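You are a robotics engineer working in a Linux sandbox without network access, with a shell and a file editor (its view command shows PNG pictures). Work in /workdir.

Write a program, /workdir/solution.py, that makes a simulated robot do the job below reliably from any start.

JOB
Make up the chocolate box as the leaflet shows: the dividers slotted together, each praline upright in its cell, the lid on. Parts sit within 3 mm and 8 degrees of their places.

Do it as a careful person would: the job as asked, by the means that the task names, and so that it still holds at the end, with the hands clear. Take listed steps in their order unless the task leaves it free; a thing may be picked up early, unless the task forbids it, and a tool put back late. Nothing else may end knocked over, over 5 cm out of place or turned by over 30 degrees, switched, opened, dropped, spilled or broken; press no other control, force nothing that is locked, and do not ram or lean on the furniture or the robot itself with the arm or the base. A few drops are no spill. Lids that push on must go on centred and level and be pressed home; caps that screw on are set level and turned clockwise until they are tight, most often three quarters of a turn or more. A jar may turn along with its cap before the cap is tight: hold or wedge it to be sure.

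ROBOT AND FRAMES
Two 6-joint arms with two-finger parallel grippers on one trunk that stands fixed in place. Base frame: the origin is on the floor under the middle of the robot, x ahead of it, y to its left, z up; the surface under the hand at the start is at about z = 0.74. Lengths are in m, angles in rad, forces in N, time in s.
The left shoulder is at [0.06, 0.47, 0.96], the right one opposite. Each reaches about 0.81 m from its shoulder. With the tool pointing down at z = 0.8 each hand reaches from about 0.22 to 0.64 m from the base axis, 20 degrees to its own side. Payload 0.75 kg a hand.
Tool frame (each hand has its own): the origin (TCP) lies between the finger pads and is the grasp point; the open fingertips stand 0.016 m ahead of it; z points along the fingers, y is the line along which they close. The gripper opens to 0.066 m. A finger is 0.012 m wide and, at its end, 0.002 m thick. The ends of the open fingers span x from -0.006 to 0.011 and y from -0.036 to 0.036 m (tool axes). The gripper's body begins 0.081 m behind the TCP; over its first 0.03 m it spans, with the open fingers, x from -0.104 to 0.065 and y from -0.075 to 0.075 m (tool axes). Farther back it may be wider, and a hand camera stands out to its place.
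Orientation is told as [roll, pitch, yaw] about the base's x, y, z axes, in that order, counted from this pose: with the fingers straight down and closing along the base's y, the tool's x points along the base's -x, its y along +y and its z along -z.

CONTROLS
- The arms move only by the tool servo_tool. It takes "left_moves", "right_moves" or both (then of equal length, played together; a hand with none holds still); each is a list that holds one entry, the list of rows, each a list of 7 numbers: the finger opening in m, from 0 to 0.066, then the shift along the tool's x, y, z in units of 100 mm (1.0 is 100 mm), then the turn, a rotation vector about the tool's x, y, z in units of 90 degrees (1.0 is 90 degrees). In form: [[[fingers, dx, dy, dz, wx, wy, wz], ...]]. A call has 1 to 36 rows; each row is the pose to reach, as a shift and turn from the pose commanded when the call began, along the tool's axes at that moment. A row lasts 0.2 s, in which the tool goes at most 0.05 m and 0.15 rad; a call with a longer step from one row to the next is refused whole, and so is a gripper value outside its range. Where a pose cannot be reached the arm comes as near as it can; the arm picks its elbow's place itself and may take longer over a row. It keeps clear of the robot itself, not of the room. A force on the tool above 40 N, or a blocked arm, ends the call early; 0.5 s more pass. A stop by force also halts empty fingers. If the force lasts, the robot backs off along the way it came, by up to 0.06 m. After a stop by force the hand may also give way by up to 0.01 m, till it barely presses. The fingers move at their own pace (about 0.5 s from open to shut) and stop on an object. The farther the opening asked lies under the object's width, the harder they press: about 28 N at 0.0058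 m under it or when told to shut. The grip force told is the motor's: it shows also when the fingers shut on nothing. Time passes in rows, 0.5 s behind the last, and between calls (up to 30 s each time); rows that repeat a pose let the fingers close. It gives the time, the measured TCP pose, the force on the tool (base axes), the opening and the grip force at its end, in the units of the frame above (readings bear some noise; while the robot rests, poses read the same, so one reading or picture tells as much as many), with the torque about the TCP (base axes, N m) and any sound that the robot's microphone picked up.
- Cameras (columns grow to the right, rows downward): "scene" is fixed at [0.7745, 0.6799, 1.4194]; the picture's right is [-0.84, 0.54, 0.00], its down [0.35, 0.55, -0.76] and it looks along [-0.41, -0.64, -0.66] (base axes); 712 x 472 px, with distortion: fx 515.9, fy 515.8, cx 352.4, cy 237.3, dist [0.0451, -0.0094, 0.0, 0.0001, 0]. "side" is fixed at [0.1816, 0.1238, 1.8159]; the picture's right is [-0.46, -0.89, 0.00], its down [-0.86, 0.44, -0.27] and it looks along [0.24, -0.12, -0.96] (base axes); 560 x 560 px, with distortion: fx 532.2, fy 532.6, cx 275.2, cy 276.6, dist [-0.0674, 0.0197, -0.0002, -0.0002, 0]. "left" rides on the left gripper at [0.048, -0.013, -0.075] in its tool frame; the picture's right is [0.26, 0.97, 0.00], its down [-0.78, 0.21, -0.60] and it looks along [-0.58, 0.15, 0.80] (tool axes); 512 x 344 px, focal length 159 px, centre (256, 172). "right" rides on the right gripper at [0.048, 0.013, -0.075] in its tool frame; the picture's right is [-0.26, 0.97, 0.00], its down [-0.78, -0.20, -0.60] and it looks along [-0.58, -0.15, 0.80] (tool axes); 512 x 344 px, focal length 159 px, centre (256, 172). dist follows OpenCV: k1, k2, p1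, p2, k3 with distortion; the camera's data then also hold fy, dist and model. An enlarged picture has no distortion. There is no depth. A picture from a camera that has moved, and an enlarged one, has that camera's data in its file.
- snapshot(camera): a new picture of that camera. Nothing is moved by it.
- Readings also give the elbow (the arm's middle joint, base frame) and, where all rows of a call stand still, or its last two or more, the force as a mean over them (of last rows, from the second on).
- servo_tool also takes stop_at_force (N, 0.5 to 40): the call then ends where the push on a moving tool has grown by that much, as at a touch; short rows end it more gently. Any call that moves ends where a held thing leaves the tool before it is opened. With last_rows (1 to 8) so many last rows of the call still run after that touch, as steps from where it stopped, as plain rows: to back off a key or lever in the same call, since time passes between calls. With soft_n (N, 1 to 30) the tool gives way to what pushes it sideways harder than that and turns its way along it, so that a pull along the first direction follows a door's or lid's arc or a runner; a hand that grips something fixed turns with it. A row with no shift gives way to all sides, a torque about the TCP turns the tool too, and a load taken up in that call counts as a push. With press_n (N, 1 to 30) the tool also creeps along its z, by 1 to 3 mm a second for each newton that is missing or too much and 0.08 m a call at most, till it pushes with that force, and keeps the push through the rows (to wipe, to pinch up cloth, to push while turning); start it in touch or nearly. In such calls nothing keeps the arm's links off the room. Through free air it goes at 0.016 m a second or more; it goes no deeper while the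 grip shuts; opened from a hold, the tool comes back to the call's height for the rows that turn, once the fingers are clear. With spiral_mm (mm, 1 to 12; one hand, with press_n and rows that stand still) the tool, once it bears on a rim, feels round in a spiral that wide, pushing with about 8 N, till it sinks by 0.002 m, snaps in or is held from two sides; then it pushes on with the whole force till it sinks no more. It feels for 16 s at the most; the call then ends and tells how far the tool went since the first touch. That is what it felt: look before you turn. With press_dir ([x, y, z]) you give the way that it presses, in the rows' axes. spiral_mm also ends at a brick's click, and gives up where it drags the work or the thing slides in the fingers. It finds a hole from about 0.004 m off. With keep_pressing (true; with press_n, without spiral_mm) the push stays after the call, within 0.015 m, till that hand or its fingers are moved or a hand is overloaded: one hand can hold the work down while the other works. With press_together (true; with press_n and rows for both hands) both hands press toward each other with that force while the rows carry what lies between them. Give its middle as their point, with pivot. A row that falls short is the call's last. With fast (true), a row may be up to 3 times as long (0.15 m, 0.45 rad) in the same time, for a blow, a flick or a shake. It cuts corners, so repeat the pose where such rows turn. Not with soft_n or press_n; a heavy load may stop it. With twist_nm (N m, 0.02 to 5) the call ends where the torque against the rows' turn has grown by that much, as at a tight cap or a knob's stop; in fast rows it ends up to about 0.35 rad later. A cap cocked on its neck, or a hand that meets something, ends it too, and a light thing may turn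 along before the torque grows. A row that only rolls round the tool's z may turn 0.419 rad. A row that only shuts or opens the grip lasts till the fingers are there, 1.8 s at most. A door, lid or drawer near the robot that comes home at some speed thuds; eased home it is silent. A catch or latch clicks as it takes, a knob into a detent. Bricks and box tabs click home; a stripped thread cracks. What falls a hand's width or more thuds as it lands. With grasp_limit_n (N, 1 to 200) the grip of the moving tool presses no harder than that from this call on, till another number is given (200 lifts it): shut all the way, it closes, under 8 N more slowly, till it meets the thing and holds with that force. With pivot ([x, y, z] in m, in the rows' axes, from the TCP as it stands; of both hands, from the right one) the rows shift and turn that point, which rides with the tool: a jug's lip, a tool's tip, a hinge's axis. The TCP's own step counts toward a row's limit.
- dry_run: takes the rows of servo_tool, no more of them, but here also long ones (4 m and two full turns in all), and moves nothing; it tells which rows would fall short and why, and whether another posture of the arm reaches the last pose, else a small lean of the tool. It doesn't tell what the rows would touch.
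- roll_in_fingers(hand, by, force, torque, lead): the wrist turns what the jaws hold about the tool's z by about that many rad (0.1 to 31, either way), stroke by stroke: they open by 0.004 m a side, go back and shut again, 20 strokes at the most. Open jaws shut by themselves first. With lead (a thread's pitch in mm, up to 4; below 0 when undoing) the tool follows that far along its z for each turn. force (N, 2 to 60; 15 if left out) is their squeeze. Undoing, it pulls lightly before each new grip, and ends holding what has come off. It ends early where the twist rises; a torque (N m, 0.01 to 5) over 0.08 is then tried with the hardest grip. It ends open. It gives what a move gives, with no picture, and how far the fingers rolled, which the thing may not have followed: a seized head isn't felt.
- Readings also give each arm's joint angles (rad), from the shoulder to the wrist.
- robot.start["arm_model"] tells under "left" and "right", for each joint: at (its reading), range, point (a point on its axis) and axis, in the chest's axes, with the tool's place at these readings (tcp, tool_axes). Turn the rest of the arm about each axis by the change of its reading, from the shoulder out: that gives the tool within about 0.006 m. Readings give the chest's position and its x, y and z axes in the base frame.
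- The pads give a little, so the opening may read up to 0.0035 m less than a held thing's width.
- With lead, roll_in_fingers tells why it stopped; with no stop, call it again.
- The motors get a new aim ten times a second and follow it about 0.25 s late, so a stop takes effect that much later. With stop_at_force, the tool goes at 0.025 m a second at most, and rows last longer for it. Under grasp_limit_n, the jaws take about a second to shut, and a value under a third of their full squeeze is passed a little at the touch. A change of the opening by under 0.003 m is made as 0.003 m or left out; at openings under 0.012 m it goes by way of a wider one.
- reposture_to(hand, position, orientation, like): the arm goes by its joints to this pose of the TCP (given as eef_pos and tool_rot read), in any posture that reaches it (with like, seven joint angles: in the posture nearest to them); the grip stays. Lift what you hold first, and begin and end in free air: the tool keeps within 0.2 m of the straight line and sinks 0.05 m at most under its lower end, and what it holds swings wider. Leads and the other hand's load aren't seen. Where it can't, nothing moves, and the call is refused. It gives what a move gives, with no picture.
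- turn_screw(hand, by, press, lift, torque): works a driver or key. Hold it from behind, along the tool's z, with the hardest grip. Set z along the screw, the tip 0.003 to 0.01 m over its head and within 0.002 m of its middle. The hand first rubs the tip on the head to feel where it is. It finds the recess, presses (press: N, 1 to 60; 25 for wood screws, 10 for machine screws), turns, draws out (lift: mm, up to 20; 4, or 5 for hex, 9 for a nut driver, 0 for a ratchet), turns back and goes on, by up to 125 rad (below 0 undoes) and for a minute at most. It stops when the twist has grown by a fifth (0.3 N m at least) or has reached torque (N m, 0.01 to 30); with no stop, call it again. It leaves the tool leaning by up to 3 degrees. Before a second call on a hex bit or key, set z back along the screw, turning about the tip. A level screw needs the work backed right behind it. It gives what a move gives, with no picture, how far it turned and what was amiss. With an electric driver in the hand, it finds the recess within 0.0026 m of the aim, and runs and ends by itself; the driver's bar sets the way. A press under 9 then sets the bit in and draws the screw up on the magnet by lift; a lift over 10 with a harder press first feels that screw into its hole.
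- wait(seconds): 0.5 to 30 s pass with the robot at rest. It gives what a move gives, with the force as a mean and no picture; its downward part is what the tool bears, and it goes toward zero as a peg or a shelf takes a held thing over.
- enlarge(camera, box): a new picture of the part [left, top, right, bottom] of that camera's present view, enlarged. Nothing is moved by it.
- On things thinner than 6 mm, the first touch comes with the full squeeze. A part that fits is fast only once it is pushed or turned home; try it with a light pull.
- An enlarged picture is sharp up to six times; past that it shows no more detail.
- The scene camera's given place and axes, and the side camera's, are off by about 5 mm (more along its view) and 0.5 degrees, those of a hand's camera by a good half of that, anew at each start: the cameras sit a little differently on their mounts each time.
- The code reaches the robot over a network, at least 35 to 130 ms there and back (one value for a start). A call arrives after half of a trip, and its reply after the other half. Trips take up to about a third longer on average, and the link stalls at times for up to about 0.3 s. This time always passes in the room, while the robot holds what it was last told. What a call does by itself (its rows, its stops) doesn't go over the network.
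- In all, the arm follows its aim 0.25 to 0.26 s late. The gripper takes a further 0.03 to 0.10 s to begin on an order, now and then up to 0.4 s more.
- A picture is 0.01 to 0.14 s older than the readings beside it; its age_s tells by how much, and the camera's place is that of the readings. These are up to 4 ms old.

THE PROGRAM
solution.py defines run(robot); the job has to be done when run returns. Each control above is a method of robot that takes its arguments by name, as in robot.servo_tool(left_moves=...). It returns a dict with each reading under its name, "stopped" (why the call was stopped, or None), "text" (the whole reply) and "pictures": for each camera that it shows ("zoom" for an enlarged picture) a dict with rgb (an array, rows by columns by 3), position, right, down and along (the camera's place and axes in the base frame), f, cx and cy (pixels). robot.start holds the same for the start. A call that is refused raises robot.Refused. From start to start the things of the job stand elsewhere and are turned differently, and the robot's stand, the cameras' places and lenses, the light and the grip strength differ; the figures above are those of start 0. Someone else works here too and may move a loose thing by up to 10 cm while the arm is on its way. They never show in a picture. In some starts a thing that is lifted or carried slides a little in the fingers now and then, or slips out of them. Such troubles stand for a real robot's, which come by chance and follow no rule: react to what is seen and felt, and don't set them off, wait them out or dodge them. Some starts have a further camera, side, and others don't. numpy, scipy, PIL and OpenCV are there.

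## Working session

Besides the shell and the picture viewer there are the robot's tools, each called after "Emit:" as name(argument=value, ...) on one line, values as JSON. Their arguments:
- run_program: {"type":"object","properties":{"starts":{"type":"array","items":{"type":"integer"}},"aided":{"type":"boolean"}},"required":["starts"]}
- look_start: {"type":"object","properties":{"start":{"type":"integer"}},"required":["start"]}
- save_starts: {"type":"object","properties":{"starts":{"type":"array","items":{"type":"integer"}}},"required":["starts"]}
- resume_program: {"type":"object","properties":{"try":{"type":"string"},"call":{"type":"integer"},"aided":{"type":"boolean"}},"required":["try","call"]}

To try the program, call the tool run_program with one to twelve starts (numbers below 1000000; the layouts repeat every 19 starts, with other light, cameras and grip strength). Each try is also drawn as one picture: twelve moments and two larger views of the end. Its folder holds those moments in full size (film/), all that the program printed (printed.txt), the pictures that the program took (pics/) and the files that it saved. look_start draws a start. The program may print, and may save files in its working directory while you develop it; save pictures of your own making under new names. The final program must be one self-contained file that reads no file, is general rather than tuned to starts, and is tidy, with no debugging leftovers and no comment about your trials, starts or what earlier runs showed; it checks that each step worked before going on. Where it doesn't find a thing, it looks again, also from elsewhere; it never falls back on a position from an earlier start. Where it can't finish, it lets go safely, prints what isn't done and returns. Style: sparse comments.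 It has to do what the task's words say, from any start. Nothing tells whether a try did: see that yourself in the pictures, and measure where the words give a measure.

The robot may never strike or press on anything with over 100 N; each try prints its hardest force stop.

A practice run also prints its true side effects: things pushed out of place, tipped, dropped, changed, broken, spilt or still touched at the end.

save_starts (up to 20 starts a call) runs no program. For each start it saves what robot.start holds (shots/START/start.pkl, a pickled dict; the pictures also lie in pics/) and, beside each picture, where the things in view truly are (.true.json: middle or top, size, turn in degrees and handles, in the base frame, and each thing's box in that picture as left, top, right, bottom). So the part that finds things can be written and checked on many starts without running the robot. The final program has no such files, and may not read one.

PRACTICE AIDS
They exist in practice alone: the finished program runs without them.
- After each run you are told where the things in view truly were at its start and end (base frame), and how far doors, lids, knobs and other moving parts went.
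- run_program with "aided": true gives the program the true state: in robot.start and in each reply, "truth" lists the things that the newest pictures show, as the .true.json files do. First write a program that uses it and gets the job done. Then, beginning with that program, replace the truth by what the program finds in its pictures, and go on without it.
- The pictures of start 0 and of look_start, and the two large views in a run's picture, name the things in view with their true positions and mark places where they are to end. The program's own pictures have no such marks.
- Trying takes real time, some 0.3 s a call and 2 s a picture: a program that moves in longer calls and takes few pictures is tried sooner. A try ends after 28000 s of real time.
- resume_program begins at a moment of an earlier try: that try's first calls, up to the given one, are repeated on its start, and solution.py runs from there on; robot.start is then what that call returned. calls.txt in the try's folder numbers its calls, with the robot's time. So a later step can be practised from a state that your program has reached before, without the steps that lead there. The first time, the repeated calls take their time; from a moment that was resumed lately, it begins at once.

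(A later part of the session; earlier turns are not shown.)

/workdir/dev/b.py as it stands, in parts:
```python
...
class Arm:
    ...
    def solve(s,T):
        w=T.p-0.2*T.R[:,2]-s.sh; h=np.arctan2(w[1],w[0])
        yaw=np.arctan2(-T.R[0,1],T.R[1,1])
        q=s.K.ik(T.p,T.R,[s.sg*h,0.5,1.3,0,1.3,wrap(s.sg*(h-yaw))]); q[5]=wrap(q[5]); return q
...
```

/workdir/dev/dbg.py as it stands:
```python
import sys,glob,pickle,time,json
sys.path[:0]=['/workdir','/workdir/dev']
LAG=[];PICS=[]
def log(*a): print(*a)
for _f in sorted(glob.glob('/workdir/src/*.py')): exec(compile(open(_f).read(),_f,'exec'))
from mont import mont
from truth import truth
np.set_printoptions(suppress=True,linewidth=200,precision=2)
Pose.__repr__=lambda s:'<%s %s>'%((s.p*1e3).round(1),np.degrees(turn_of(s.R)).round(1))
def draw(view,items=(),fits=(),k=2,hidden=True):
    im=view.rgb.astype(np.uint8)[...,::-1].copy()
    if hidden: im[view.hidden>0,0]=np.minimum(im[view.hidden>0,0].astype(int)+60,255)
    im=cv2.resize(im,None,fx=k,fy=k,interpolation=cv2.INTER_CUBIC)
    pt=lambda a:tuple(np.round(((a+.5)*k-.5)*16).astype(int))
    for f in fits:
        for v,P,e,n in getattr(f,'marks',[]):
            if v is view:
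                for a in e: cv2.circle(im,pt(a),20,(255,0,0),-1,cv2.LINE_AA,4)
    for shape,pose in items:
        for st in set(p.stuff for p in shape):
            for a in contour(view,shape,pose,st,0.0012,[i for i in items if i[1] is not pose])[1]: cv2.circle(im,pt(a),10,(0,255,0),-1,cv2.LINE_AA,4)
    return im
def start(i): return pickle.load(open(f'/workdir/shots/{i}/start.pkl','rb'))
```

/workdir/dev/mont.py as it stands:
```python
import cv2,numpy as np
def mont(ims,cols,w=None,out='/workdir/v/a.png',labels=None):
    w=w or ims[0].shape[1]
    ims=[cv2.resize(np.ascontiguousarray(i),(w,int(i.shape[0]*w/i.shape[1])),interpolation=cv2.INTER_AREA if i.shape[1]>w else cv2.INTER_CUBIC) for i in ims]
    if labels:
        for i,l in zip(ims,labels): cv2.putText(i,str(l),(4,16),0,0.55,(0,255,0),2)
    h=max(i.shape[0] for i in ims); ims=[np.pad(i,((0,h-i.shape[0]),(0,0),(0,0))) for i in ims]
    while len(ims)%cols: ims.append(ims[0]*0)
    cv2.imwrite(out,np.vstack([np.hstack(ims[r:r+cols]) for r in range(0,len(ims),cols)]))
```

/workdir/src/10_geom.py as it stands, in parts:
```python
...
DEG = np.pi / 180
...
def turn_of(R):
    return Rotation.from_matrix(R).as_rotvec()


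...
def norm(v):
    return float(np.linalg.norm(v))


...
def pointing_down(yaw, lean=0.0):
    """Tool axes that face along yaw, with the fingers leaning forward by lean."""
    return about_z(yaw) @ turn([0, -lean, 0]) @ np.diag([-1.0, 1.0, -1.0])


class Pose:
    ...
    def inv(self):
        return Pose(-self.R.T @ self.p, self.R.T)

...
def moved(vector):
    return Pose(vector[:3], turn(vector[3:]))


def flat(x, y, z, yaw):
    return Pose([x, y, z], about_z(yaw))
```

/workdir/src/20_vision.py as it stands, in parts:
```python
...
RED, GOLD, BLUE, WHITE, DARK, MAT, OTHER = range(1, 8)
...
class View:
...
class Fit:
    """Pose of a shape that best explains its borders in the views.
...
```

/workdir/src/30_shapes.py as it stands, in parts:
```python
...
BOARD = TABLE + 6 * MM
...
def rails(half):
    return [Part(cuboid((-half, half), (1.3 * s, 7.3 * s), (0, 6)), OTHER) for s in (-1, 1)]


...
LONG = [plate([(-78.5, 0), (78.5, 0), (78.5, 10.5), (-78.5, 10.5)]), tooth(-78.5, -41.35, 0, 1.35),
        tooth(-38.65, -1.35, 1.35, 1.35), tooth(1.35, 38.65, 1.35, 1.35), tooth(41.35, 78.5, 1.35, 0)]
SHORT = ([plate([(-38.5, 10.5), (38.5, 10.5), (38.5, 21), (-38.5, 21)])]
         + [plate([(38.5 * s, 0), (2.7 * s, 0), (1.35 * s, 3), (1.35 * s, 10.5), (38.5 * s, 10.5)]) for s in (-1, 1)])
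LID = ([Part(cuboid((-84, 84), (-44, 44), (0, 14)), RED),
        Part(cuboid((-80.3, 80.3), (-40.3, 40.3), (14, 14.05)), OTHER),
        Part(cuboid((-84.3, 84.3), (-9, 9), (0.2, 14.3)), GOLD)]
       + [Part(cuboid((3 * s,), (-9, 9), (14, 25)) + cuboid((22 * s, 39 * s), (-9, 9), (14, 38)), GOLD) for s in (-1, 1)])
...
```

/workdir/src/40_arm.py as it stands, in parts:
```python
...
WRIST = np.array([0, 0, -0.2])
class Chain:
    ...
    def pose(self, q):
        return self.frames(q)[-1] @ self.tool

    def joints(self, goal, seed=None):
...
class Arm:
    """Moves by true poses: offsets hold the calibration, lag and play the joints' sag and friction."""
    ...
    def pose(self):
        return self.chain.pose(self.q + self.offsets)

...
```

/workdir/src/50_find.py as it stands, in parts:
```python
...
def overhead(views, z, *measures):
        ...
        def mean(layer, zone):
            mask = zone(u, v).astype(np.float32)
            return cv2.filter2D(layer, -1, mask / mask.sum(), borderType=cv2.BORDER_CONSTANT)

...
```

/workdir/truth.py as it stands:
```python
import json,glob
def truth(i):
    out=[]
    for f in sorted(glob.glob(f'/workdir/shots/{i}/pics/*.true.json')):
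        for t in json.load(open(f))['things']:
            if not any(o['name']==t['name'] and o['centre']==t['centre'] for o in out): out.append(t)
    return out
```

Emit:
run_program(starts=[1,3,7,10], aided=true)

```text
start 1: the program ran to its end; ended at 169 s after 147 calls; force stops 0; side effects: none; picture: runs/008_start1/film.png
truly, at the start (base frame, m): chocolate box middle [0.522, 0.037, 0.755], turned 97.0 degrees; long divider middle [0.621, 0.271, 0.756], turned -90.0 degrees; short divider middle [0.551, 0.351, 0.756], turned -90.0 degrees; short divider middle [0.551, 0.231, 0.756], turned -90.0 degrees; short divider middle [0.486, 0.221, 0.756], turned -90.0 degrees; red praline middle [0.489, -0.145, 0.75], turned 105.0 degrees; gold praline middle [0.549, -0.206, 0.756], turned -149.0 degrees; blue praline middle [0.435, -0.294, 0.757], turned 80.0 degrees; white praline middle [0.358, -0.25, 0.756], turned 101.0 degrees; blue praline middle [0.5, -0.248, 0.757], turned 15.0 degrees; white praline middle [0.557, -0.425, 0.756], turned 144.0 degrees; gold praline middle [0.415, -0.351, 0.756], turned 154.0 degrees; red praline middle [0.41, -0.233, 0.756], turned 51.0 degrees; chocolate box lid middle [0.424, 0.406, 0.765], turned -96.0 degrees; chocolate box parts board middle [0.507, -0.302, 0.743], turned -89.0 degrees; chocolate box parts board middle [0.506, 0.291, 0.746], turned -90.0 degrees
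truly, at the end (base frame, m): chocolate box middle [0.522, 0.037, 0.755], turned 97.0 degrees; long divider middle [0.621, 0.271, 0.756], turned -90.0 degrees; short divider middle [0.551, 0.351, 0.756], turned -90.0 degrees; short divider middle [0.551, 0.231, 0.756], turned -90.0 degrees; short divider middle [0.486, 0.221, 0.756], turned -90.0 degrees; red praline middle [0.489, -0.145, 0.75], turned 105.0 degrees; gold praline middle [0.549, -0.206, 0.756], turned -149.0 degrees; blue praline middle [0.435, -0.294, 0.757], turned 80.0 degrees; white praline middle [0.358, -0.25, 0.756], turned 101.0 degrees; blue praline middle [0.5, -0.248, 0.757], turned 15.0 degrees; white praline middle [0.557, -0.425, 0.756], turned 144.0 degrees; gold praline middle [0.415, -0.351, 0.756], turned 154.0 degrees; red praline middle [0.41, -0.233, 0.756], turned 51.0 degrees; chocolate box lid middle [0.424, 0.406, 0.765], turned -96.0 degrees; chocolate box parts board middle [0.507, -0.302, 0.743], turned -89.0 degrees; chocolate box parts board middle [0.506, 0.291, 0.746], turned -90.0 degrees
box <[514.8  38.  740. ] [ 0.   0.  96.6]> [0.522, 0.037, 0.755] 97.0 [array([-0.32, -0.02,  0.22,  0.27,  2.37, -1.51]), array([ 0.81, -0.17,  0.05, -1.22,  1.48,  1.05])] t 37.4 []

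start 3: the program ran to its end; ended at 169 s after 154 calls; force stops 0; side effects: none; picture: runs/008_start3/film.png
truly, at the start (base frame, m): chocolate box middle [0.515, 0.121, 0.755], turned 157.0 degrees; long divider middle [0.574, 0.383, 0.756], turned -86.0 degrees; short divider middle [0.499, 0.457, 0.756], turned -86.0 degrees; short divider middle [0.507, 0.338, 0.756], turned -86.0 degrees; short divider middle [0.443, 0.323, 0.756], turned -86.0 degrees; red praline middle [0.27, -0.236, 0.751], turned 93.0 degrees; gold praline middle [0.491, -0.261, 0.756], turned 99.0 degrees; blue praline middle [0.329, -0.06, 0.757], turned -134.0 degrees; white praline middle [0.466, -0.023, 0.75], turned -46.0 degrees; blue praline middle [0.56, -0.239, 0.757], turned 115.0 degrees; white praline middle [0.394, -0.108, 0.756], turned 106.0 degrees; gold praline middle [0.41, -0.236, 0.756], turned -143.0 degrees; red praline middle [0.367, -0.323, 0.756], turned 57.0 degrees; chocolate box lid middle [0.36, 0.387, 0.765], turned -86.0 degrees; chocolate box parts board middle [0.451, -0.199, 0.743], turned -95.0 degrees
truly, at the end (base frame, m): chocolate box middle [0.515, 0.121, 0.755], turned 157.0 degrees; long divider middle [0.574, 0.383, 0.756], turned -86.0 degrees; short divider middle [0.499, 0.457, 0.756], turned -86.0 degrees; short divider middle [0.507, 0.338, 0.756], turned -86.0 degrees; short divider middle [0.443, 0.323, 0.756], turned -86.0 degrees; red praline middle [0.27, -0.236, 0.751], turned 93.0 degrees; gold praline middle [0.491, -0.261, 0.756], turned 99.0 degrees; blue praline middle [0.329, -0.06, 0.757], turned -134.0 degrees; white praline middle [0.466, -0.023, 0.75], turned -46.0 degrees; blue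 praline middle [0.56, -0.239, 0.757], turned 115.0 degrees; white praline middle [0.394, -0.108, 0.756], turned 106.0 degrees; gold praline middle [0.41, -0.236, 0.756], turned -143.0 degrees; red praline middle [0.367, -0.323, 0.756], turned 57.0 degrees; chocolate box lid middle [0.381, 0.332, 0.765], turned -85.0 degrees; chocolate box parts board middle [0.458, 0.394, 0.746], turned -86.0 degrees; chocolate box parts board middle [0.451, -0.199, 0.743], turned -95.0 degrees
box <[516. 122. 740.] [  0.    0.  157.2]> [0.515, 0.121, 0.755] 157.0 [array([-0.01,  0.36, -0.67, -0.01,  0.54,  0.24]), array([ 0.61, -0.36,  0.67, -1.43, -2.07, -2.33])] t 34.9 []

start 7: the program ran to its end; ended at 182 s after 154 calls; force stops 0; side effects: none; picture: runs/008_start7/film.png
truly, at the start (base frame, m): chocolate box middle [0.497, 0.159, 0.755], turned -170.0 degrees; long divider middle [0.563, 0.4, 0.756], turned -89.0 degrees; short divider middle [0.492, 0.48, 0.756], turned -89.0 degrees; short divider middle [0.493, 0.36, 0.756], turned -89.0 degrees; short divider middle [0.428, 0.349, 0.756], turned -89.0 degrees; red praline middle [0.461, -0.217, 0.756], turned -42.0 degrees; gold praline middle [0.275, -0.088, 0.752], turned 93.0 degrees; blue praline middle [0.625, -0.021, 0.75], turned -8.0 degrees; white praline middle [0.558, -0.093, 0.756], turned 44.0 degrees; blue praline middle [0.404, -0.15, 0.757], turned -157.0 degrees; white praline middle [0.518, -0.24, 0.756], turned -8.0 degrees; gold praline middle [0.303, -0.133, 0.756], turned -149.0 degrees; red praline middle [0.486, -0.09, 0.756], turned -13.0 degrees; chocolate box lid middle [0.323, 0.502, 0.764], turned 88.0 degrees; chocolate box parts board middle [0.45,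 -0.163, 0.743], turned -87.0 degrees; chocolate box parts board middle [0.448, 0.419, 0.746], turned -89.0 degrees
truly, at the end (base frame, m): chocolate box middle [0.497, 0.159, 0.755], turned -170.0 degrees; long divider middle [0.563, 0.4, 0.756], turned -89.0 degrees; short divider middle [0.492, 0.48, 0.756], turned -89.0 degrees; short divider middle [0.493, 0.36, 0.756], turned -89.0 degrees; short divider middle [0.428, 0.349, 0.756], turned -89.0 degrees; red praline middle [0.461, -0.217, 0.756], turned -42.0 degrees; gold praline middle [0.275, -0.088, 0.752], turned 93.0 degrees; blue praline middle [0.625, -0.021, 0.75], turned -8.0 degrees; white praline middle [0.558, -0.093, 0.756], turned 44.0 degrees; blue praline middle [0.404, -0.15, 0.757], turned -157.0 degrees; white praline middle [0.518, -0.24, 0.756], turned -8.0 degrees; gold praline middle [0.303, -0.133, 0.756], turned -149.0 degrees; red praline middle [0.486, -0.09, 0.756], turned -13.0 degrees; chocolate box lid middle [0.323, 0.502, 0.764], turned 88.0 degrees; chocolate box parts board middle [0.448, 0.419, 0.746], turned -89.0 degrees; chocolate box parts board middle [0.45, -0.163, 0.743], turned -87.0 degrees
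box <[498.7 157.5 740. ] [0.  0.  9.8]> [0.497, 0.159, 0.755] -170.0 [array([ 1.4 ,  0.24, -0.23, -3.1 , -0.86,  2.34]), array([ 0.73,  0.51, -0.89, -2.22,  0.59, -0.04])] t 38.4 []

start 10: the program ran to its end; ended at 172 s after 148 calls; force stops 0; side effects: none; picture: runs/008_start10/film.png
truly, at the start (base frame, m): chocolate box middle [0.496, 0.033, 0.755], turned 158.0 degrees; long divider middle [0.563, 0.32, 0.756], turned -90.0 degrees; short divider middle [0.493, 0.4, 0.756], turned -90.0 degrees; short divider middle [0.493, 0.28, 0.756], turned -90.0 degrees; short divider middle [0.428, 0.27, 0.756], turned -90.0 degrees; red praline middle [0.357, -0.128, 0.756], turned -83.0 degrees; gold praline middle [0.494, -0.342, 0.756], turned 117.0 degrees; blue praline middle [0.259, -0.131, 0.75], turned 100.0 degrees; white praline middle [0.294, -0.336, 0.756], turned 144.0 degrees; blue praline middle [0.454, -0.073, 0.75], turned 12.0 degrees; white praline middle [0.441, -0.372, 0.756], turned 130.0 degrees; gold praline middle [0.407, -0.294, 0.756], turned 79.0 degrees; red praline middle [0.574, -0.185, 0.756], turned -117.0 degrees; chocolate box lid middle [0.359, 0.414, 0.765], turned 73.0 degrees; chocolate box parts board middle [0.439, -0.243, 0.743], turned -89.0 degrees; chocolate box parts board middle [0.448, 0.34, 0.746], turned -90.0 degrees
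truly, at the end (base frame, m): chocolate box middle [0.496, 0.033, 0.755], turned 158.0 degrees; long divider middle [0.563, 0.32, 0.756], turned -90.0 degrees; short divider middle [0.493, 0.4, 0.756], turned -90.0 degrees; short divider middle [0.493, 0.28, 0.756], turned -90.0 degrees; short divider middle [0.428, 0.27, 0.756], turned -90.0 degrees; red praline middle [0.357, -0.128, 0.756], turned -83.0 degrees; gold praline middle [0.494, -0.342, 0.756], turned 117.0 degrees; blue praline middle [0.259, -0.131, 0.75], turned 100.0 degrees; white praline middle [0.294, -0.336, 0.756], turned 144.0 degrees; blue praline middle [0.454, -0.073, 0.75], turned 12.0 degrees; white praline middle [0.441, -0.372, 0.756], turned 130.0 degrees; gold praline middle [0.407, -0.294, 0.756], turned 79.0 degrees; red praline middle [0.574, -0.185, 0.756], turned -117.0 degrees; chocolate box lid middle [0.359, 0.414, 0.765], turned 73.0 degrees; chocolate box parts board middle [0.448, 0.34, 0.746], turned -90.0 degrees; chocolate box parts board middle [0.439, -0.243, 0.743], turned -89.0 degrees
box <[491.3  32.6 740. ] [  0.   0. 158.]> [0.496, 0.033, 0.755] 158.0 [array([ 0.38,  0.24, -0.2 , -1.15,  1.62,  3.63]), array([ 0.02,  0.42, -0.62, -0.5 ,  2.09,  3.6 ])] t 37.4 []
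```

```bash
cd /workdir && cat runs/008_start1/log.txt | head -70; cat >> dev/dbg.py <<'E'
def load(run):
    Z=pickle.load(open(f'/workdir/runs/{run}/z.pkl','rb')); return Z
def view(Z,n):
    p=dict(Z['pics'][n]); p['rgb']=cv2.imdecode(p['rgb'],1); v=View(p); v.pose=Pose(*p['pose']); v.hidden=cv2.imdecode(p['hidden'],0); v.tag=p['tag']; v.n=n
    v.arms=[(Pose(a[0],a[1]),a[2]) for a in p['arms']]; return v
def views(Z,tag): return [view(Z,n) for n,p in enumerate(Z['pics']) if p['tag'][0]==tag]
E
cd dev; cat > u3.py <<'E'
from dbg import *
IM=[]
for st in (1,3,7,10):
    Z=load(f'008_start{st}'); vs=views(Z,'survey')
    m=overhead(vs,0.756,*[lambda c,k=k:c[...,k] for k in (2,1,0)])
    IM.append(np.dstack(m).astype(np.uint8)[::-1,::-1])
    for side in ('left','right'):
        L=[l for l in Z['lag'] if l[0]==side]
        lag=np.degrees([l[3]-l[2] for l in L]); mv=np.degrees([l[2]-l[1] for l in L]); way=np.array([l[4] for l in L])
        print(st,side,'+',[('%.2f/%.2f'%(np.mean(lag[(way[:,j]>0)&(abs(mv[:,j])>1),j]),np.std(lag[(way[:,j]>0)&(abs(mv[:,j])>1),j]))) for j in range(6)])
        print(st,side,'-',[('%.2f/%.2f'%(np.mean(lag[(way[:,j]<0)&(abs(mv[:,j])>1),j]),np.std(lag[(way[:,j]<0)&(abs(mv[:,j])>1),j]))) for j in range(6)])
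mont(IM,2,w=1000)
E
python3 u3.py; ls -la ../runs/008_start1; du -sh ../runs/008_start1; df -h /workdir
```

```text
tips <[-1.  -0.7 -1.3] [-0. -0.  0.]> 1.0
cal left 0 3 (<[528.4  24.2 744.7] [-4.7 -0.5 97.6]>, 0.98)
    4 <[527.8  24.5 746.4] [-3.1  0.  97.8]> 1.0 428
    misfit [0.]
tips <[-1.  -0.7 -1.3] [-0. -0.  0.]> 0.99
cal left 1 6 (<[513.2  38.  739.9] [-0.1 -0.3 97.8]>, 1.0)
    7 <[513.   38.3 740.4] [ 0.   0.1 97.8]> 1.0 428
    misfit [0.2 0.2]
tips <[-1.  -0.7 -1.3] [-0. -0.  0.]> 0.98
cal left 2 9 (<[515.1  35.8 738.8] [-1.1 -0.1 96.6]>, 1.0)
    10 <[514.2  36.  740.4] [-0.2  0.1 96.7]> 1.0 485
    misfit [0.3 0.2 0.4]
cal left 3 11 (<[511.7  36.3 738.9] [-0.3  0.2 96.2]>, 1.0)
    12 <[511.4  36.4 740. ] [ 0.3  0.2 96.2]> 1.0 475
    misfit [0.4 0.4 0.5 0.4]
cal left 4 13 (<[512.5  35.6 740. ] [ 0.   0.  96.2]>, 0.99)
    14 <[512.5  35.7 740.2] [-0.1 -0.1 96.1]> 1.0 398
    misfit [0.4 0.3 0.5 0.5 0.3]
cal left 5 15 (<[512.3  35.5 737.3] [-1.2 -0.4 96.2]>, 1.0)
    16 <[511.8  36.2 739.2] [-0.2 -0.1 96.2]> 0.92 451
    misfit [0.3 0.5 0.6 0.5 0.3 0.8]
cal left 6 17 (<[512.6  35.  739.4] [-0.3 -0.2 96.2]>, 1.0)
    18 <[512.5  35.3 739.9] [ 0.  -0.  96.2]> 1.0 438
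    misfit [0.3 0.5 0.5 0.6 0.3 0.8 0.2]
cal left 7 19 (<[513.3  35.  738.8] [-0.4 -0.3 96.2]>, 1.0)
    20 <[512.7  35.2 739.9] [-0.2 -0.3 96.3]> 0.86 396
    misfit [0.4 0.6 0.5 0.6 0.2 0.8 0.2 1.1]
tips <[-0.2  0.4  0.1] [0. 0. 0.]> 0.97
cal right 0 22 (<[523.3  43.2 739.9] [ 0.7 -1.8 96.8]>, 0.99)
    23 <[522.9  43.  741.6] [ 0.4 -1.2 96.5]> 0.94 456
    misfit [0.4 0.6 0.5 0.6 0.2 0.8 0.2 1.1 0. ]
tips <[-0.2  0.4  0.1] [0. 0. 0.]> 0.98
cal right 1 25 (<[518.   39.1 742. ] [-0.1 -0.3 96.4]>, 0.97)
    26 <[518.1  39.1 742.2] [-0.2 -0.3 96.3]> 0.98 395
    misfit [0.4 0.6 0.5 0.6 0.2 0.8 0.2 1.1 0.7 0.6]
tips <[-0.2  0.4  0.1] [0. 0. 0.]> 0.98
cal right 2 28 (<[519.9  42.8 740.7] [ 0.3 -0.7 97.3]>, 0.99)
    29 <[519.5  42.  742.1] [ 0.3 -0.5 97.2]> 0.77 367
    misfit [0.4 0.6 0.5 0.6 0.2 0.8 0.2 1.1 1.2 0.8 0.6]
cal right 3 30 (<[515.1  38.1 738.2] [-0.2 -0.1 96.8]>, 0.99)
    31 <[514.6  37.9 739.1] [ 0.2 -0.  96.8]> 0.99 461
    misfit [0.4 0.6 0.5 0.6 0.2 0.8 0.2 1.1 1.2 1.  0.5 0.6]
cal right 4 32 (<[515.   38.4 739.4] [ 0.1  0.1 96.8]>, 1.0)
    33 <[515.1  38.2 739.7] [ 0.2 -0.3 96.9]> 0.95 401
    misfit [0.4 0.6 0.5 0.6 0.2 0.8 0.2 1.1 1.2 0.9 0.5 0.5 0.9]
cal right 5 34 (<[515.9  37.6 737.7] [ 0.  -0.5 97.1]>, 0.99)
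    35 <[515.1  37.5 739.1] [-0.3 -0.2 96.7]> 0.86 380
    misfit [0.4 0.6 0.5 0.6 0.2 0.8 0.2 1.1 1.2 1.1 0.6 0.5 0.9 1.4]
cal right 6 36 (<[514.8  38.1 739.7] [-0.  -0.3 96.6]>, 0.95)
    37 <[514.7  37.7 740.1] [-0.2  0.  96.6]> 0.94 367
    misfit [0.4 0.6 0.5 0.6 0.3 0.8 0.2 1.1 1.2 1.1 0.7 0.5 0.9 1.4 0.6]
cal right 7 38 (<[516.2  37.1 739.2] [ 0.2  0.  96.7]>, 1.0)
    39 <[515.9  37.  739.8] [-0.  -0.2 96.6]> 0.77 358
    misfit [0.4 0.6 0.5 0.6 0.3 0.8 0.2 1.1 1.3 1.2 0.7 0.4 1.  1.3 0.7 1.3]
1 left + ['0.06/0.18', '0.16/0.38', '0.36/0.37', '-0.62/0.43', '0.31/0.31', '0.65/0.32']
1 left - ['0.24/0.26', '-1.14/0.43', '-0.47/0.43', '-0.84/0.36', '-0.26/0.31', '0.38/0.42']
1 right + ['0.06/0.13', '0.18/0.25', '0.42/0.22', '0.64/1.13', '0.22/0.30', '-0.13/0.98']
1 right - ['-0.11/0.17', '-0.82/0.44', '-0.25/0.48', '-0.22/0.44', '-0.47/0.26', '-0.35/0.46']
3 left + ['0.09/0.14', '0.34/0.18', '0.29/0.18', '-0.43/0.08', '0.25/0.15', '0.61/0.30']
3 left - ['0.19/0.15', '-1.06/0.42', '-0.59/0.32', '-0.60/0.22', '-0.30/0.17', '0.19/0.28']
3 right + ['0.07/0.16', '0.37/0.21', '0.35/0.25', '0.18/0.48', '0.25/0.27', '0.21/0.56']
3 right - ['-0.04/0.21', '-0.93/0.44', '-0.41/0.31', '-0.10/0.67', '-0.33/0.27', '0.03/0.46']
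7 left + ['-0.00/0.26', '0.43/0.25', '0.36/0.29', '-0.08/0.11', '0.25/0.35', '0.36/0.36']
7 left - ['-0.14/0.17', '-0.84/0.30', '-0.44/0.44', '-0.33/0.30', '-0.39/0.30', '0.04/0.29']
7 right + ['0.02/0.20', '0.39/0.41', '0.48/0.41', '0.01/0.58', '0.41/0.55', '0.17/0.65']
7 right - ['0.08/0.34', '-0.99/0.45', '-0.42/0.69', '-0.47/0.76', '-0.37/0.24', '-0.04/0.58']
10 left + ['-0.08/0.21', '0.32/0.37', '0.43/0.27', '0.05/0.16', '0.21/0.31', '0.37/0.27']
10 left - ['-0.10/0.22', '-1.00/0.41', '-0.32/0.77', '-0.49/0.45', '-0.36/0.41', '-0.02/0.37']
10 right + ['0.01/0.23', '0.38/0.25', '0.40/0.30', '0.10/0.58', '0.35/0.32', '0.48/0.30']
10 right - ['-0.11/0.26', '-0.89/0.46', '-0.60/0.39', '-0.41/0.47', '-0.38/0.24', '-0.22/0.61']
total 23816
drwxr-xr-x  4 agent agent     4096 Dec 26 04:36 .
drwxr-xr-x 15 agent agent     4096 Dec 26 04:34 ..
-rw-r--r--  1 agent agent     2976 Jan  1  1970 calls.txt
drwxr-xr-x  2 agent agent     4096 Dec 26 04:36 film
-rw-r--r--  1 agent agent  1543561 Jan  1  1970 film.png
-rw-r--r--  1 agent agent     2844 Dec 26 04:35 log.txt
drwxr-xr-x  2 agent agent     4096 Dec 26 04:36 pics
-rw-r--r--  1 agent agent      183 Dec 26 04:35 printed.txt
-rw-r--r--  1 agent agent    35165 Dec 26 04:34 solution.py
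-rw-r--r--  1 agent agent 22776368 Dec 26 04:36 z.pkl
51M	../runs/008_start1
Filesystem      Size  Used Avail Use% Mounted on
/dev/vda        252G  2.3G   79G   3% /
```

View /workdir/v/a.png

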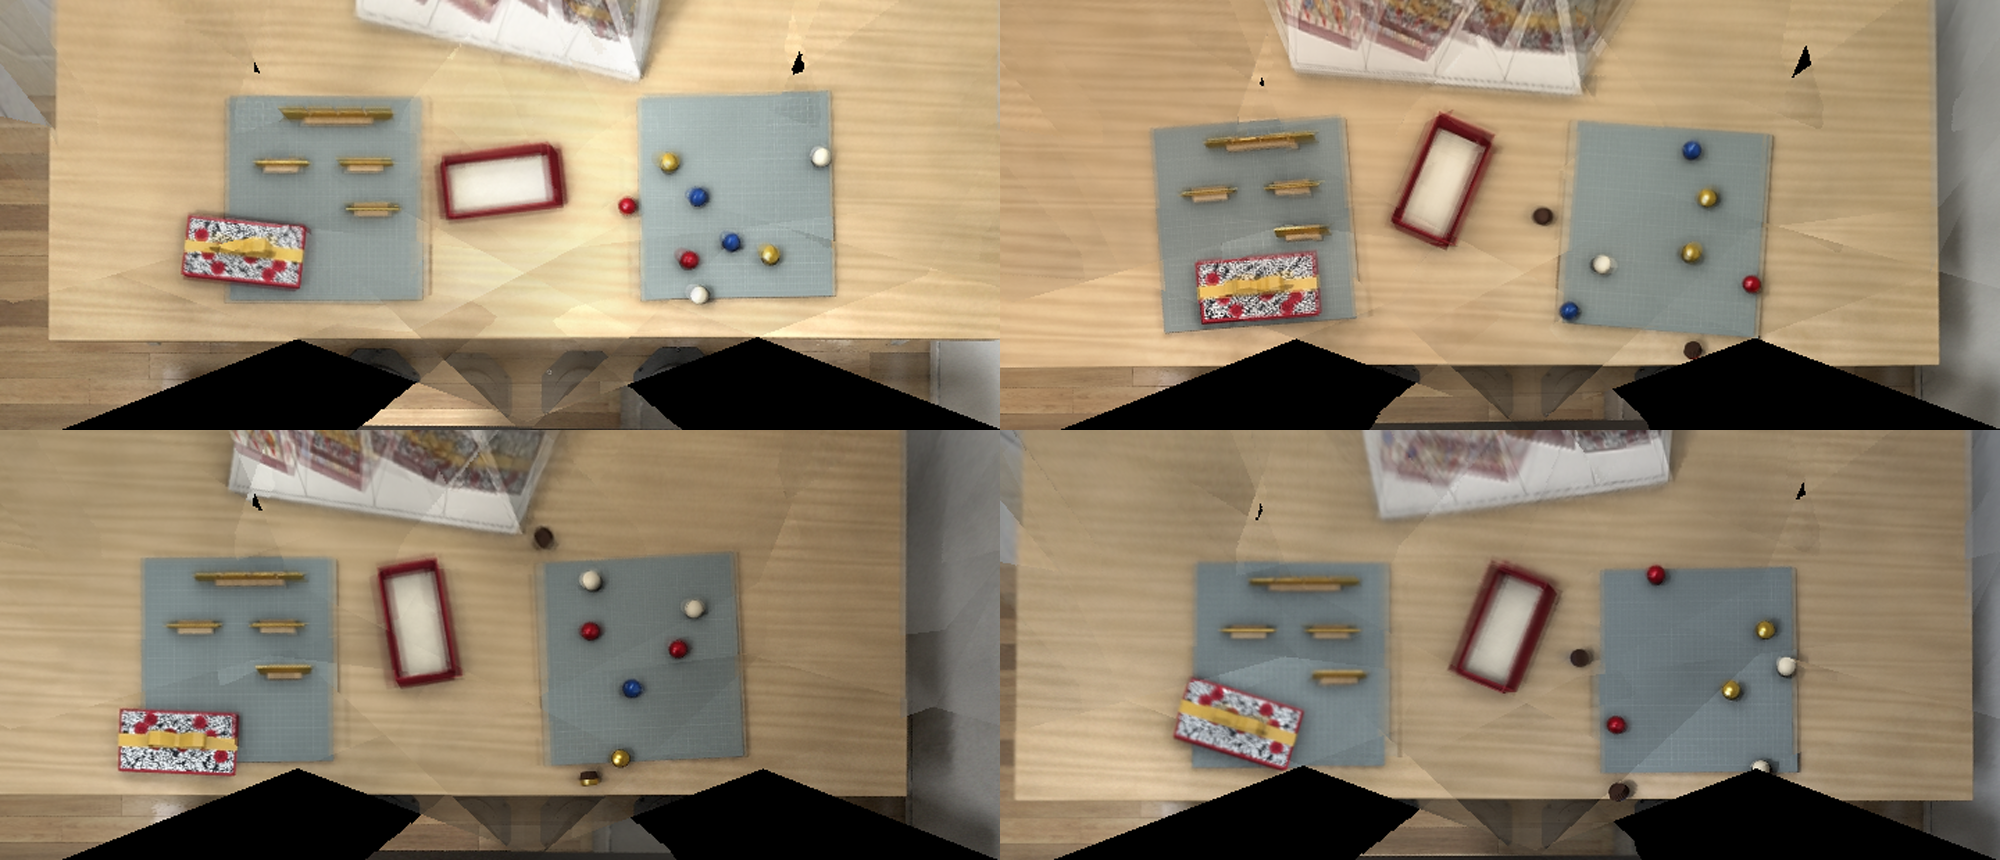

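```bash
cd /workdir/dev; cat > u4.py <<'E'
from dbg import *
class R: pass
for st in (1,3,7,10):
    Z=load(f'008_start{st}'); R.start=start(st)
    for side in ('left','right'):
        A=Arm(R,side); ch=A.chain
        L=[l for l in Z['lag'] if l[0]==side]
        aim=[ch.pose(l[3]) for l in L]; q=np.array([l[2] for l in L]); way=np.array([l[4] for l in L]); big=np.abs(q-np.array([l[1] for l in L]))>2*DEG
        P0=A.pose; rad=np.array([norm((a@WRIST-ch.shoulder)[:2]) for a in aim])-0.4
        def res(x):
            D=P0@moved(x[:6])@P0.inv
            c=np.array([ch.joints(D@a,l[3]) for a,l in zip(aim,L)])
            r=c-q-way*x[6:12]; r[:,1]-=x[12]+x[13]*rad+x[14]*rad*way[:,1]; r[:,2]-=x[15]
            res.r=r
            return (r*big).ravel()/DEG
        s=least_squares(res,np.zeros(16),loss='soft_l1',f_scale=0.2,x_scale=0.01,max_nfev=8); res(s.x); x=s.x
        print(st,side,'start rot',np.degrees(R.start[side+'_tool_rot']),'cmd0 rot',np.degrees(turn_of((P0@moved(x[:6])).R@pointing_down(0).T)),'dp',P0.R@x[:3]*1e3,'play',np.degrees(x[6:12]),np.degrees(x[12:]),'\n    sd',np.array([np.degrees(res.r[big[:,j],j].std()) for j in range(6)]))
E
python3 u4.py; head -20 ../runs/008_start1/calls.txt
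```

```text
1 left start rot [ 0.8   0.63 -0.17] cmd0 rot [ 0.8   0.63 -0.18] dp [0. 0. 0.] play [-0.07  0.71  0.37  0.13  0.27  0.11] [-0.4  -1.54  1.08 -0.05] 
    sd [0.23 0.23 0.41 0.33 0.31 0.41]
1 right start rot [-0.4   0.8   0.17] cmd0 rot [-0.4   0.8   0.17] dp [0. 0. 0.] play [0.08 0.71 0.31 0.35 0.36 0.25] [-0.4  -3.07  1.69  0.08] 
    sd [0.15 0.2  0.35 0.89 0.28 0.84]
3 left start rot [ 0.69  0.4  -0.23] cmd0 rot [ 0.69  0.4  -0.23] dp [ 0. -0.  0.] play [-0.05  0.84  0.44 -0.21  0.27  0.2 ] [-0.39 -2.56  1.09 -0.17] 
    sd [0.15 0.16 0.26 0.26 0.16 0.3 ]
3 right start rot [-0.57  0.69  0.17] cmd0 rot [-0.57  0.69  0.18] dp [-0.  0. -0.] play [0.05 0.8  0.36 0.23 0.3  0.18] [-0.27 -2.88  1.08 -0.02] 
    sd [0.2  0.17 0.28 0.61 0.27 0.54]
7 left start rot [ 0.52  0.63 -0.17] cmd0 rot [ 0.52  0.63 -0.17] dp [0. 0. 0.] play [0.05 0.69 0.44 0.03 0.3  0.2 ] [-0.3  -1.24  1.43 -0.04] 
    sd [0.22 0.21 0.36 0.05 0.33 0.31]
1 3.6 s servo_tool
2 5.6 s servo_tool
3 5.7 s snapshot
4 5.9 s snapshot
5 10.6 s servo_tool
6 10.7 s enlarge
7 10.8 s snapshot
8 11.8 s enlarge
9 14.6 s servo_tool
10 14.7 s enlarge
11 14.8 s snapshot
12 15.0 s enlarge
13 18.6 s servo_tool
14 18.7 s enlarge
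15 18.9 s snapshot
16 19.0 s enlarge
17 21.4 s servo_tool
18 21.5 s snapshot
19 21.7 s enlarge
20 23.1 s servo_toolTraceback (most recent call last):
  File "/workdir/dev/u4.py", line 16, in <module>
    s=least_squares(res,np.zeros(16),loss='soft_l1',f_scale=0.2,x_scale=0.01,max_nfev=8); res(s.x); x=s.x
    return func(*args, **kwargs)
    result = trf(vector_fun.fun, vector_fun.jac, x0, f0, J0, lb, ub, ftol, xtol,
                 gtol, max_nfev, x_scale, loss_function, tr_solver,
                 tr_options.copy(), verbose, callback=callback_wrapped)
    return trf_no_bounds(
        fun, jac, x0, f0, J0, ftol, xtol, gtol, max_nfev, x_scale,
        loss_function, tr_solver, tr_options, verbose, callback=callback)
    f_new = fun(x_new)
    self._update_fun()
    ~~~~~~~~~~~~~~~~^^
    self.f = self.fun_wrapped(xp_copy(self.x))
             ~~~~~~~~~~~~~~~~^^^^^^^^^^^^^^^^^
    return np.atleast_1d(self.fun(x))
                         ~~~~~~~~^^^
    return self.f(x, *self.args, **self.kwargs)
           ~~~~~~^^^^^^^^^^^^^^^^^^^^^^^^^^^^^^
  File "/workdir/dev/u4.py", line 12, in res
    c=np.array([ch.joints(D@a,l[3]) for a,l in zip(aim,L)])
ValueError: setting an array element with a sequence. The requested array has an inhomogeneous shape after 1 dimensions. The detected shape was (42,) + inhomogeneous part.
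```

```bash
cd /workdir/dev; cat > u4.py <<'E'
from dbg import *
class R: pass
for st in (1,3,7,10):
    Z=load(f'008_start{st}'); R.start=start(st)
    for side in ('left','right'):
        A=Arm(R,side); ch=A.chain
        L=[l for l in Z['lag'] if l[0]==side]
        aim=[ch.pose(l[3]) for l in L]; aq=np.array([l[3] for l in L]); q=np.array([l[2] for l in L]); way=np.array([l[4] for l in L]); big=np.abs(q-np.array([l[1] for l in L]))>2*DEG
        P0=A.pose; rad=np.array([norm((a@WRIST-ch.shoulder)[:2]) for a in aim])-0.4
        def J(a,qq):
            M=np.array([(a.inv@ch.pose(qq+1e-5*np.eye(6)[k])).vector/1e-5 for k in range(6)]).T
            N=np.array([(a.inv@P0@moved(1e-5*np.eye(6)[k])@P0.inv@a).vector/1e-5 for k in range(6)]).T
            return np.linalg.solve(M,N)
        S=np.array([J(a,qq) for a,qq in zip(aim,aq)])
        def res(x):
            r=aq+S@x[:6]-q-way*x[6:12]; r[:,1]-=x[12]+x[13]*rad+x[14]*rad*way[:,1]; r[:,2]-=x[15]
            res.r=r
            return (r*big).ravel()/DEG
        s=least_squares(res,np.zeros(16),loss='soft_l1',f_scale=0.1,x_scale=0.01); res(s.x); x=s.x
        print(st,side,'start rot',np.degrees(R.start[side+'_tool_rot']),'cmd0 rot',np.degrees(turn_of((P0@moved(x[:6])).R@pointing_down(0).T)),'dp',P0.R@x[:3]*1e3,'play',np.degrees(x[6:12]),np.degrees(x[12:]),'\n    sd',np.array([np.degrees(res.r[big[:,j],j].std()) for j in range(6)]))
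        if st==3 and side=='right':
            for l,r,w in zip(L,res.r,way): print(np.degrees(l[2]-l[1]).round(0),np.degrees(r).round(1),l[6])
E
python3 u4.py
```

```text
1 left start rot [ 0.8   0.63 -0.17] cmd0 rot [-0.33  0.18 -0.16] dp [-0.18 -0.27  8.35] play [0.01 0.73 0.57 0.28 0.31 0.12] [-0.88 -2.45  1.4  -0.47] 
    sd [0.15 0.19 0.26 0.23 0.24 0.21]
1 right start rot [-0.4   0.8   0.17] cmd0 rot [-0.08 -0.03 -0.  ] dp [-0.64 -0.03  5.86] play [0.11 0.71 0.41 0.32 0.35 0.33] [-1.08 -2.13  1.9  -0.17] 
    sd [0.19 0.18 0.31 0.3  0.24 0.3 ]
3 left start rot [ 0.69  0.4  -0.23] cmd0 rot [-0.04  0.06 -0.29] dp [-0.04  0.31  5.26] play [0.03 0.85 0.53 0.09 0.28 0.3 ] [-0.66 -3.43  1.33 -0.44] 
    sd [0.11 0.1  0.22 0.07 0.14 0.22]
3 right start rot [-0.57  0.69  0.17] cmd0 rot [ 0.03 -0.21  0.38] dp [1.03 0.95 6.65] play [0.09 0.76 0.42 0.37 0.27 0.24] [-0.85 -3.1   1.78 -0.49] 
    sd [0.13 0.14 0.21 0.43 0.21 0.41]
[-43. -32.  38.   1.  -7. -43.] [ 0.1  0.1 -0.   0.1  0.   0.1] 10
[ 53.  64. -71.  -1. -22.  -1.] [-0.2 -0.1  0.1 -0.4 -0.2  0.2] 20
[ -11.   11.   -2.   43.   -8. -104.] [ 0.2  0.1 -0.1 -0.2 -0.   0.1] 10
[ -8. -13.  26.  23.  -2.  72.] [ 0.1 -0.1 -0.  -0.3 -0.   0.1] 13
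[ 18.  -2.  -5. -63.  -9. 118.] [-0.   0.1 -0.2 -0.2  0.3  0.2] 9
[  9.  14. -20. -35.  14.  17.] [-0.1 -0.1  0.1 -0.3 -0.2 -0.4] 4
[-0.  1.  0. -1. -1.  0.] [-0.1 -0.3  0.2  0.3 -0.1 -0.5] 1
[ 10. -15.  29. -37.  -6. -61.] [ 0.1  0.  -0.1  0.2  0.3 -0.3] 14
[ -16.    7.  -13.   66.  -19. -121.] [ 0.2 -0.1  0.1 -0.6  0.   0.7] 9
[ 1.  1.  0. -2. -1.  2.] [ 0.  -0.1 -0.   0.7 -0.  -0.6] 1
[-0. -0. -0.  0.  1. -0.] [ 0.  -0.1  0.2  0.4 -0.4 -0.4] 1
[ -4.  -6.  20.  -6. -27.  90.] [-0.1 -0.3  0.3  1.7 -0.3 -1.8] 11
[ 0. -0.  1.  3. -1. -3.] [ 0.1 -0.1 -0.1 -0.2  0.   0.1] 1
[-51. -60.  36.  11.  81.  -9.] [-0.1  0.2 -0.2 -0.4  0.2 -0.1] 20
[-9. -0.  5. -1. -9. -4.] [ 0.1  0.4 -0.1  0.  -0.2  0.3] 2
[  7.  36. -40.  -0.   5.   2.] [ 0.1 -0.1 -0.  -0.  -0.1  0.2] 6
[ 23.   9. -16.  -0.   6.   1.] [-0.1  0.3 -0.7 -0.4  0.1 -0.3] 6
[ 12. -28.  38.   0. -11.  -1.] [ 0.2  0.3 -0.  -0.5 -0.   0.3] 6
[ 24.  25. -32.  -0.   9.   1.] [-0.   0.3 -0.5 -0.5  0.3 -0.2] 7
[-16.   5.  -6.   1. -14.  -1.] [ 0.3 -0.   0.1 -0.4 -0.1  0. ] 5
[-40. -47.  51.   0.  15.   1.] [-0.  -0.   0.1  0.3 -0.1 -0.3] 14
[ 46.  25.   2.  -1. -25.  -2.] [ 0.1 -0.  -0.1 -0.1  0.1  0.3] 9
[ -23.   -8.   20.   56.  -18. -105.] [-0.2 -0.1 -0.  -0.3  0.5  0.1] 8
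[-0.  1.  0. -1.  0.  0.] [-0.1 -0.1 -0.1  0.1  0.2 -0.3] 1
[  2.  31. -62. -54.  34. 105.] [ 0.2  0.  -0.  -0.1  0.   0. ] 12
[-13. -11.  28.  40. -30. -78.] [-0.1  0.  -0.   0.   0.3 -0.2] 8
[ 44.  13. -31. -41.  32.  78.] [-0.2  0.1 -0.2  0.   0.2 -0.1] 10
[-13. -12.  28.  39. -30. -77.] [-0.  -0.2  0.4  0.2 -0.2 -0.3] 8
[  4.  27. -54. -38.  32.  76.] [ 0.2  0.1 -0.3 -0.1  0.2 -0.2] 9
[-14. -12.  34.  52. -30. -86.] [-0.   0.1 -0.2  0.   0.6 -0.1] 9
[ 0.  1.  0.  2. -0. -3.] [-0.  -0.  -0.   0.2  0.  -0. ] 1
[-0. -1. -0. -1.  1.  2.] [-0.   0.   0.1  0.3  0.1 -0.2] 1
[ -9.  10. -33. -53.  39.  87.] [ 0.1 -0.1  0.1 -0.1 -0.2 -0. ] 13
[-11. -16.  37.  32. -37. -68.] [ 0.   0.1  0.   0.2 -0.2 -0.4] 8
[ 33.   4. -14. -33.  26.  67.] [-0.1 -0.   0.  -0.1 -0.   0. ] 8
[-13. -12.  29.  38. -31. -75.] [-0.1 -0.   0.2  0.5  0.1 -0.6] 8
[ -1.  -0.  -8. -37.  22.  75.] [-0.1  0.2  0.1  0.   0.1 -0.4] 9
[-15.  -9.  24.  45. -25. -87.] [-0.1 -0.3  0.3  0.4 -0.1 -0.3] 8
[  7.  -4.  -5. -45.  18.  86.] [ 0.2  0.2  0.1 -0.1 -0.  -0. ] 8
[-20.  -7.  21.  51. -19. -99.] [-0.2 -0.1  0.  -0.   0.  -0.1] 8
[ -4. -20. -17. -52.  42. 101.] [ 0.1 -0.   0.1 -0.  -0.1 -0. ] 13
7 left start rot [ 0.52  0.63 -0.17] cmd0 rot [ 0.18  0.13 -0.4 ] dp [ 0.04 -0.55  3.52] play [0.07 0.71 0.54 0.08 0.3  0.22] [-0.48 -1.56  1.6  -0.48] 
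    sd [0.21 0.2  0.35 0.07 0.3  0.27]
7 right start rot [-0.8   0.63  0.17] cmd0 rot [ 0.05 -0.23  0.3 ] dp [0.88 1.17 8.19] play [0.01 0.93 0.67 0.44 0.39 0.18] [-0.67 -3.87  0.91 -0.6 ] 
    sd [0.21 0.32 0.44 0.48 0.33 0.5 ]
10 left start rot [ 0.69  0.69 -0.17] cmd0 rot [ 0.17  0.31 -0.19] dp [-0.32 -1.12  5.04] play [0.02 0.86 0.49 0.12 0.3  0.23] [-0.73 -3.26  1.13 -0.25] 
    sd [0.2  0.27 0.58 0.13 0.37 0.26]
10 right start rot [-0.52  0.69  0.11] cmd0 rot [-0.08  0.05  0.35] dp [0.46 0.85 4.99] play [0.06 0.85 0.53 0.41 0.3  0.34] [-0.79 -3.09  2.05 -0.41] 
    sd [0.24 0.24 0.32 0.36 0.26 0.44]
```

```bash
cd /workdir/dev; cat > u5.py <<'E'
from dbg import *
IM=[];lab=[]
for st in (1,3,7,10):
    Z=load(f'008_start{st}')
    for name,S in (('long divider',LONG+rails(47)),('short divider',SHORT+rails(23)),('chocolate box lid',LID)):
        ts=[t for t in truth(st) if t['name']==name]
        for v in views(Z,name)[:2]:
            t=min(ts,key=lambda t:norm(np.array(t['centre'])-v.arms[0][0].p)); G=flat(*t['centre'][:2],BOARD,t['yaw']*DEG)
            f=Fit([v],S,G,[GOLD if 'div' in name else RED],(.02,.02,.001,.005,.005,.1),(10,5,2,1))
            print(st,name,f.pose,G,round(f.share,2),f.count)
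            IM.append(draw(v,[(S,f.pose)],[f],1,False)); lab.append(f'{st} {f.share:.2f}')
mont(IM,4,w=500,labels=lab)
E
python3 u5.py
```

```text
1 long divider <[614.9 272.  745.3] [  0.3  -0.3 -90.2]> <[621. 271. 746.] [  0.   0. -90.]> 0.75 141
1 long divider <[614.2 272.1 746. ] [ -0.    0.  -90.2]> <[621. 271. 746.] [  0.   0. -90.]> 0.97 85
1 short divider <[542.5 349.3 746. ] [  0.   -0.1 -90.3]> <[551. 351. 746.] [  0.   0. -90.]> 0.92 46
1 short divider <[542.5 351.4 746. ] [  0.   -0.  -90.3]> <[551. 351. 746.] [  0.   0. -90.]> 0.92 46
1 chocolate box lid <[415.7 407.6 746.9] [  0.1   0.2 -96.2]> <[424. 406. 746.] [ -0.  -0. -96.]> 0.92 361
1 chocolate box lid <[415.7 407.3 746.7] [  0.1   0.2 -96.2]> <[424. 406. 746.] [ -0.  -0. -96.]> 0.91 340
3 long divider <[576.4 383.2 745.8] [ -0.1   0.2 -85.3]> <[574. 383. 746.] [  0.   0. -86.]> 0.68 129
3 long divider <[575.9 382.3 745.5] [ -0.    0.  -85.3]> <[574. 383. 746.] [  0.   0. -86.]> 0.57 106
3 short divider <[500.6 457.7 746.1] [ -0.1   0.  -85.3]> <[499. 457. 746.] [  0.   0. -86.]> 0.5 50
3 short divider <[500.7 457.9 746.1] [ -0.1   0.1 -85.2]> <[499. 457. 746.] [  0.   0. -86.]> 0.5 50
3 chocolate box lid <[362.  387.7 748.5] [ -0.    0.  -85.3]> <[360. 387. 746.] [  0.   0. -86.]> 0.91 387
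3 chocolate box lid <[369.8 395.  748.2] [ -0.   -0.1 -85.3]> <[360. 387. 746.] [  0.   0. -86.]> 0.46 183
7 long divider <[566.6 396.9 745.7] [ -0.1   0.1 -89.6]> <[563. 400. 746.] [  0.   0. -89.]> 0.68 129
7 long divider <[566.5 407.6 746. ] [ -0.1   0.2 -89.6]> <[563. 400. 746.] [  0.   0. -89.]> 0.66 122
7 short divider <[496.2 479.3 745.8] [  0.    0.  -89.5]> <[492. 480. 746.] [  0.   0. -89.]> 0.43 43
7 short divider <[496.1 501.  746.1] [ -0.1   0.1 -89.6]> <[492. 480. 746.] [  0.   0. -89.]> 0.52 42
7 chocolate box lid <[329.1 502.7 746.2] [-0.7  0.4 87.5]> <[323. 502. 746.] [ 0.  0. 88.]> 0.79 341
7 chocolate box lid <[329.5 502.5 746.1] [-1.   0.5 87.5]> <[323. 502. 746.] [ 0.  0. 88.]> 0.75 295
10 long divider <[559.5 318.8 745.6] [  0.2  -0.2 -90.2]> <[563. 320. 746.] [  0.   0. -90.]> 0.54 102
10 long divider <[559.2 319.2 746. ] [  0.2  -0.2 -90.2]> <[563. 320. 746.] [  0.   0. -90.]> 0.91 105
10 short divider <[489.1 401.  745.9] [  0.   -0.  -90.2]> <[493. 400. 746.] [  0.   0. -90.]> 0.73 41
10 short divider <[489.2 401.5 745.9] [  0.1  -0.1 -90.2]> <[493. 400. 746.] [  0.   0. -90.]> 0.45 45
10 chocolate box lid <[355.  414.9 747.4] [ 0.1 -0.1 73. ]> <[359. 414. 746.] [ 0.  0. 73.]> 0.9 356
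10 chocolate box lid <[355.1 414.5 746.8] [-0.  -0.  72.9]> <[359. 414. 746.] [ 0.  0. 73.]> 0.78 288
```

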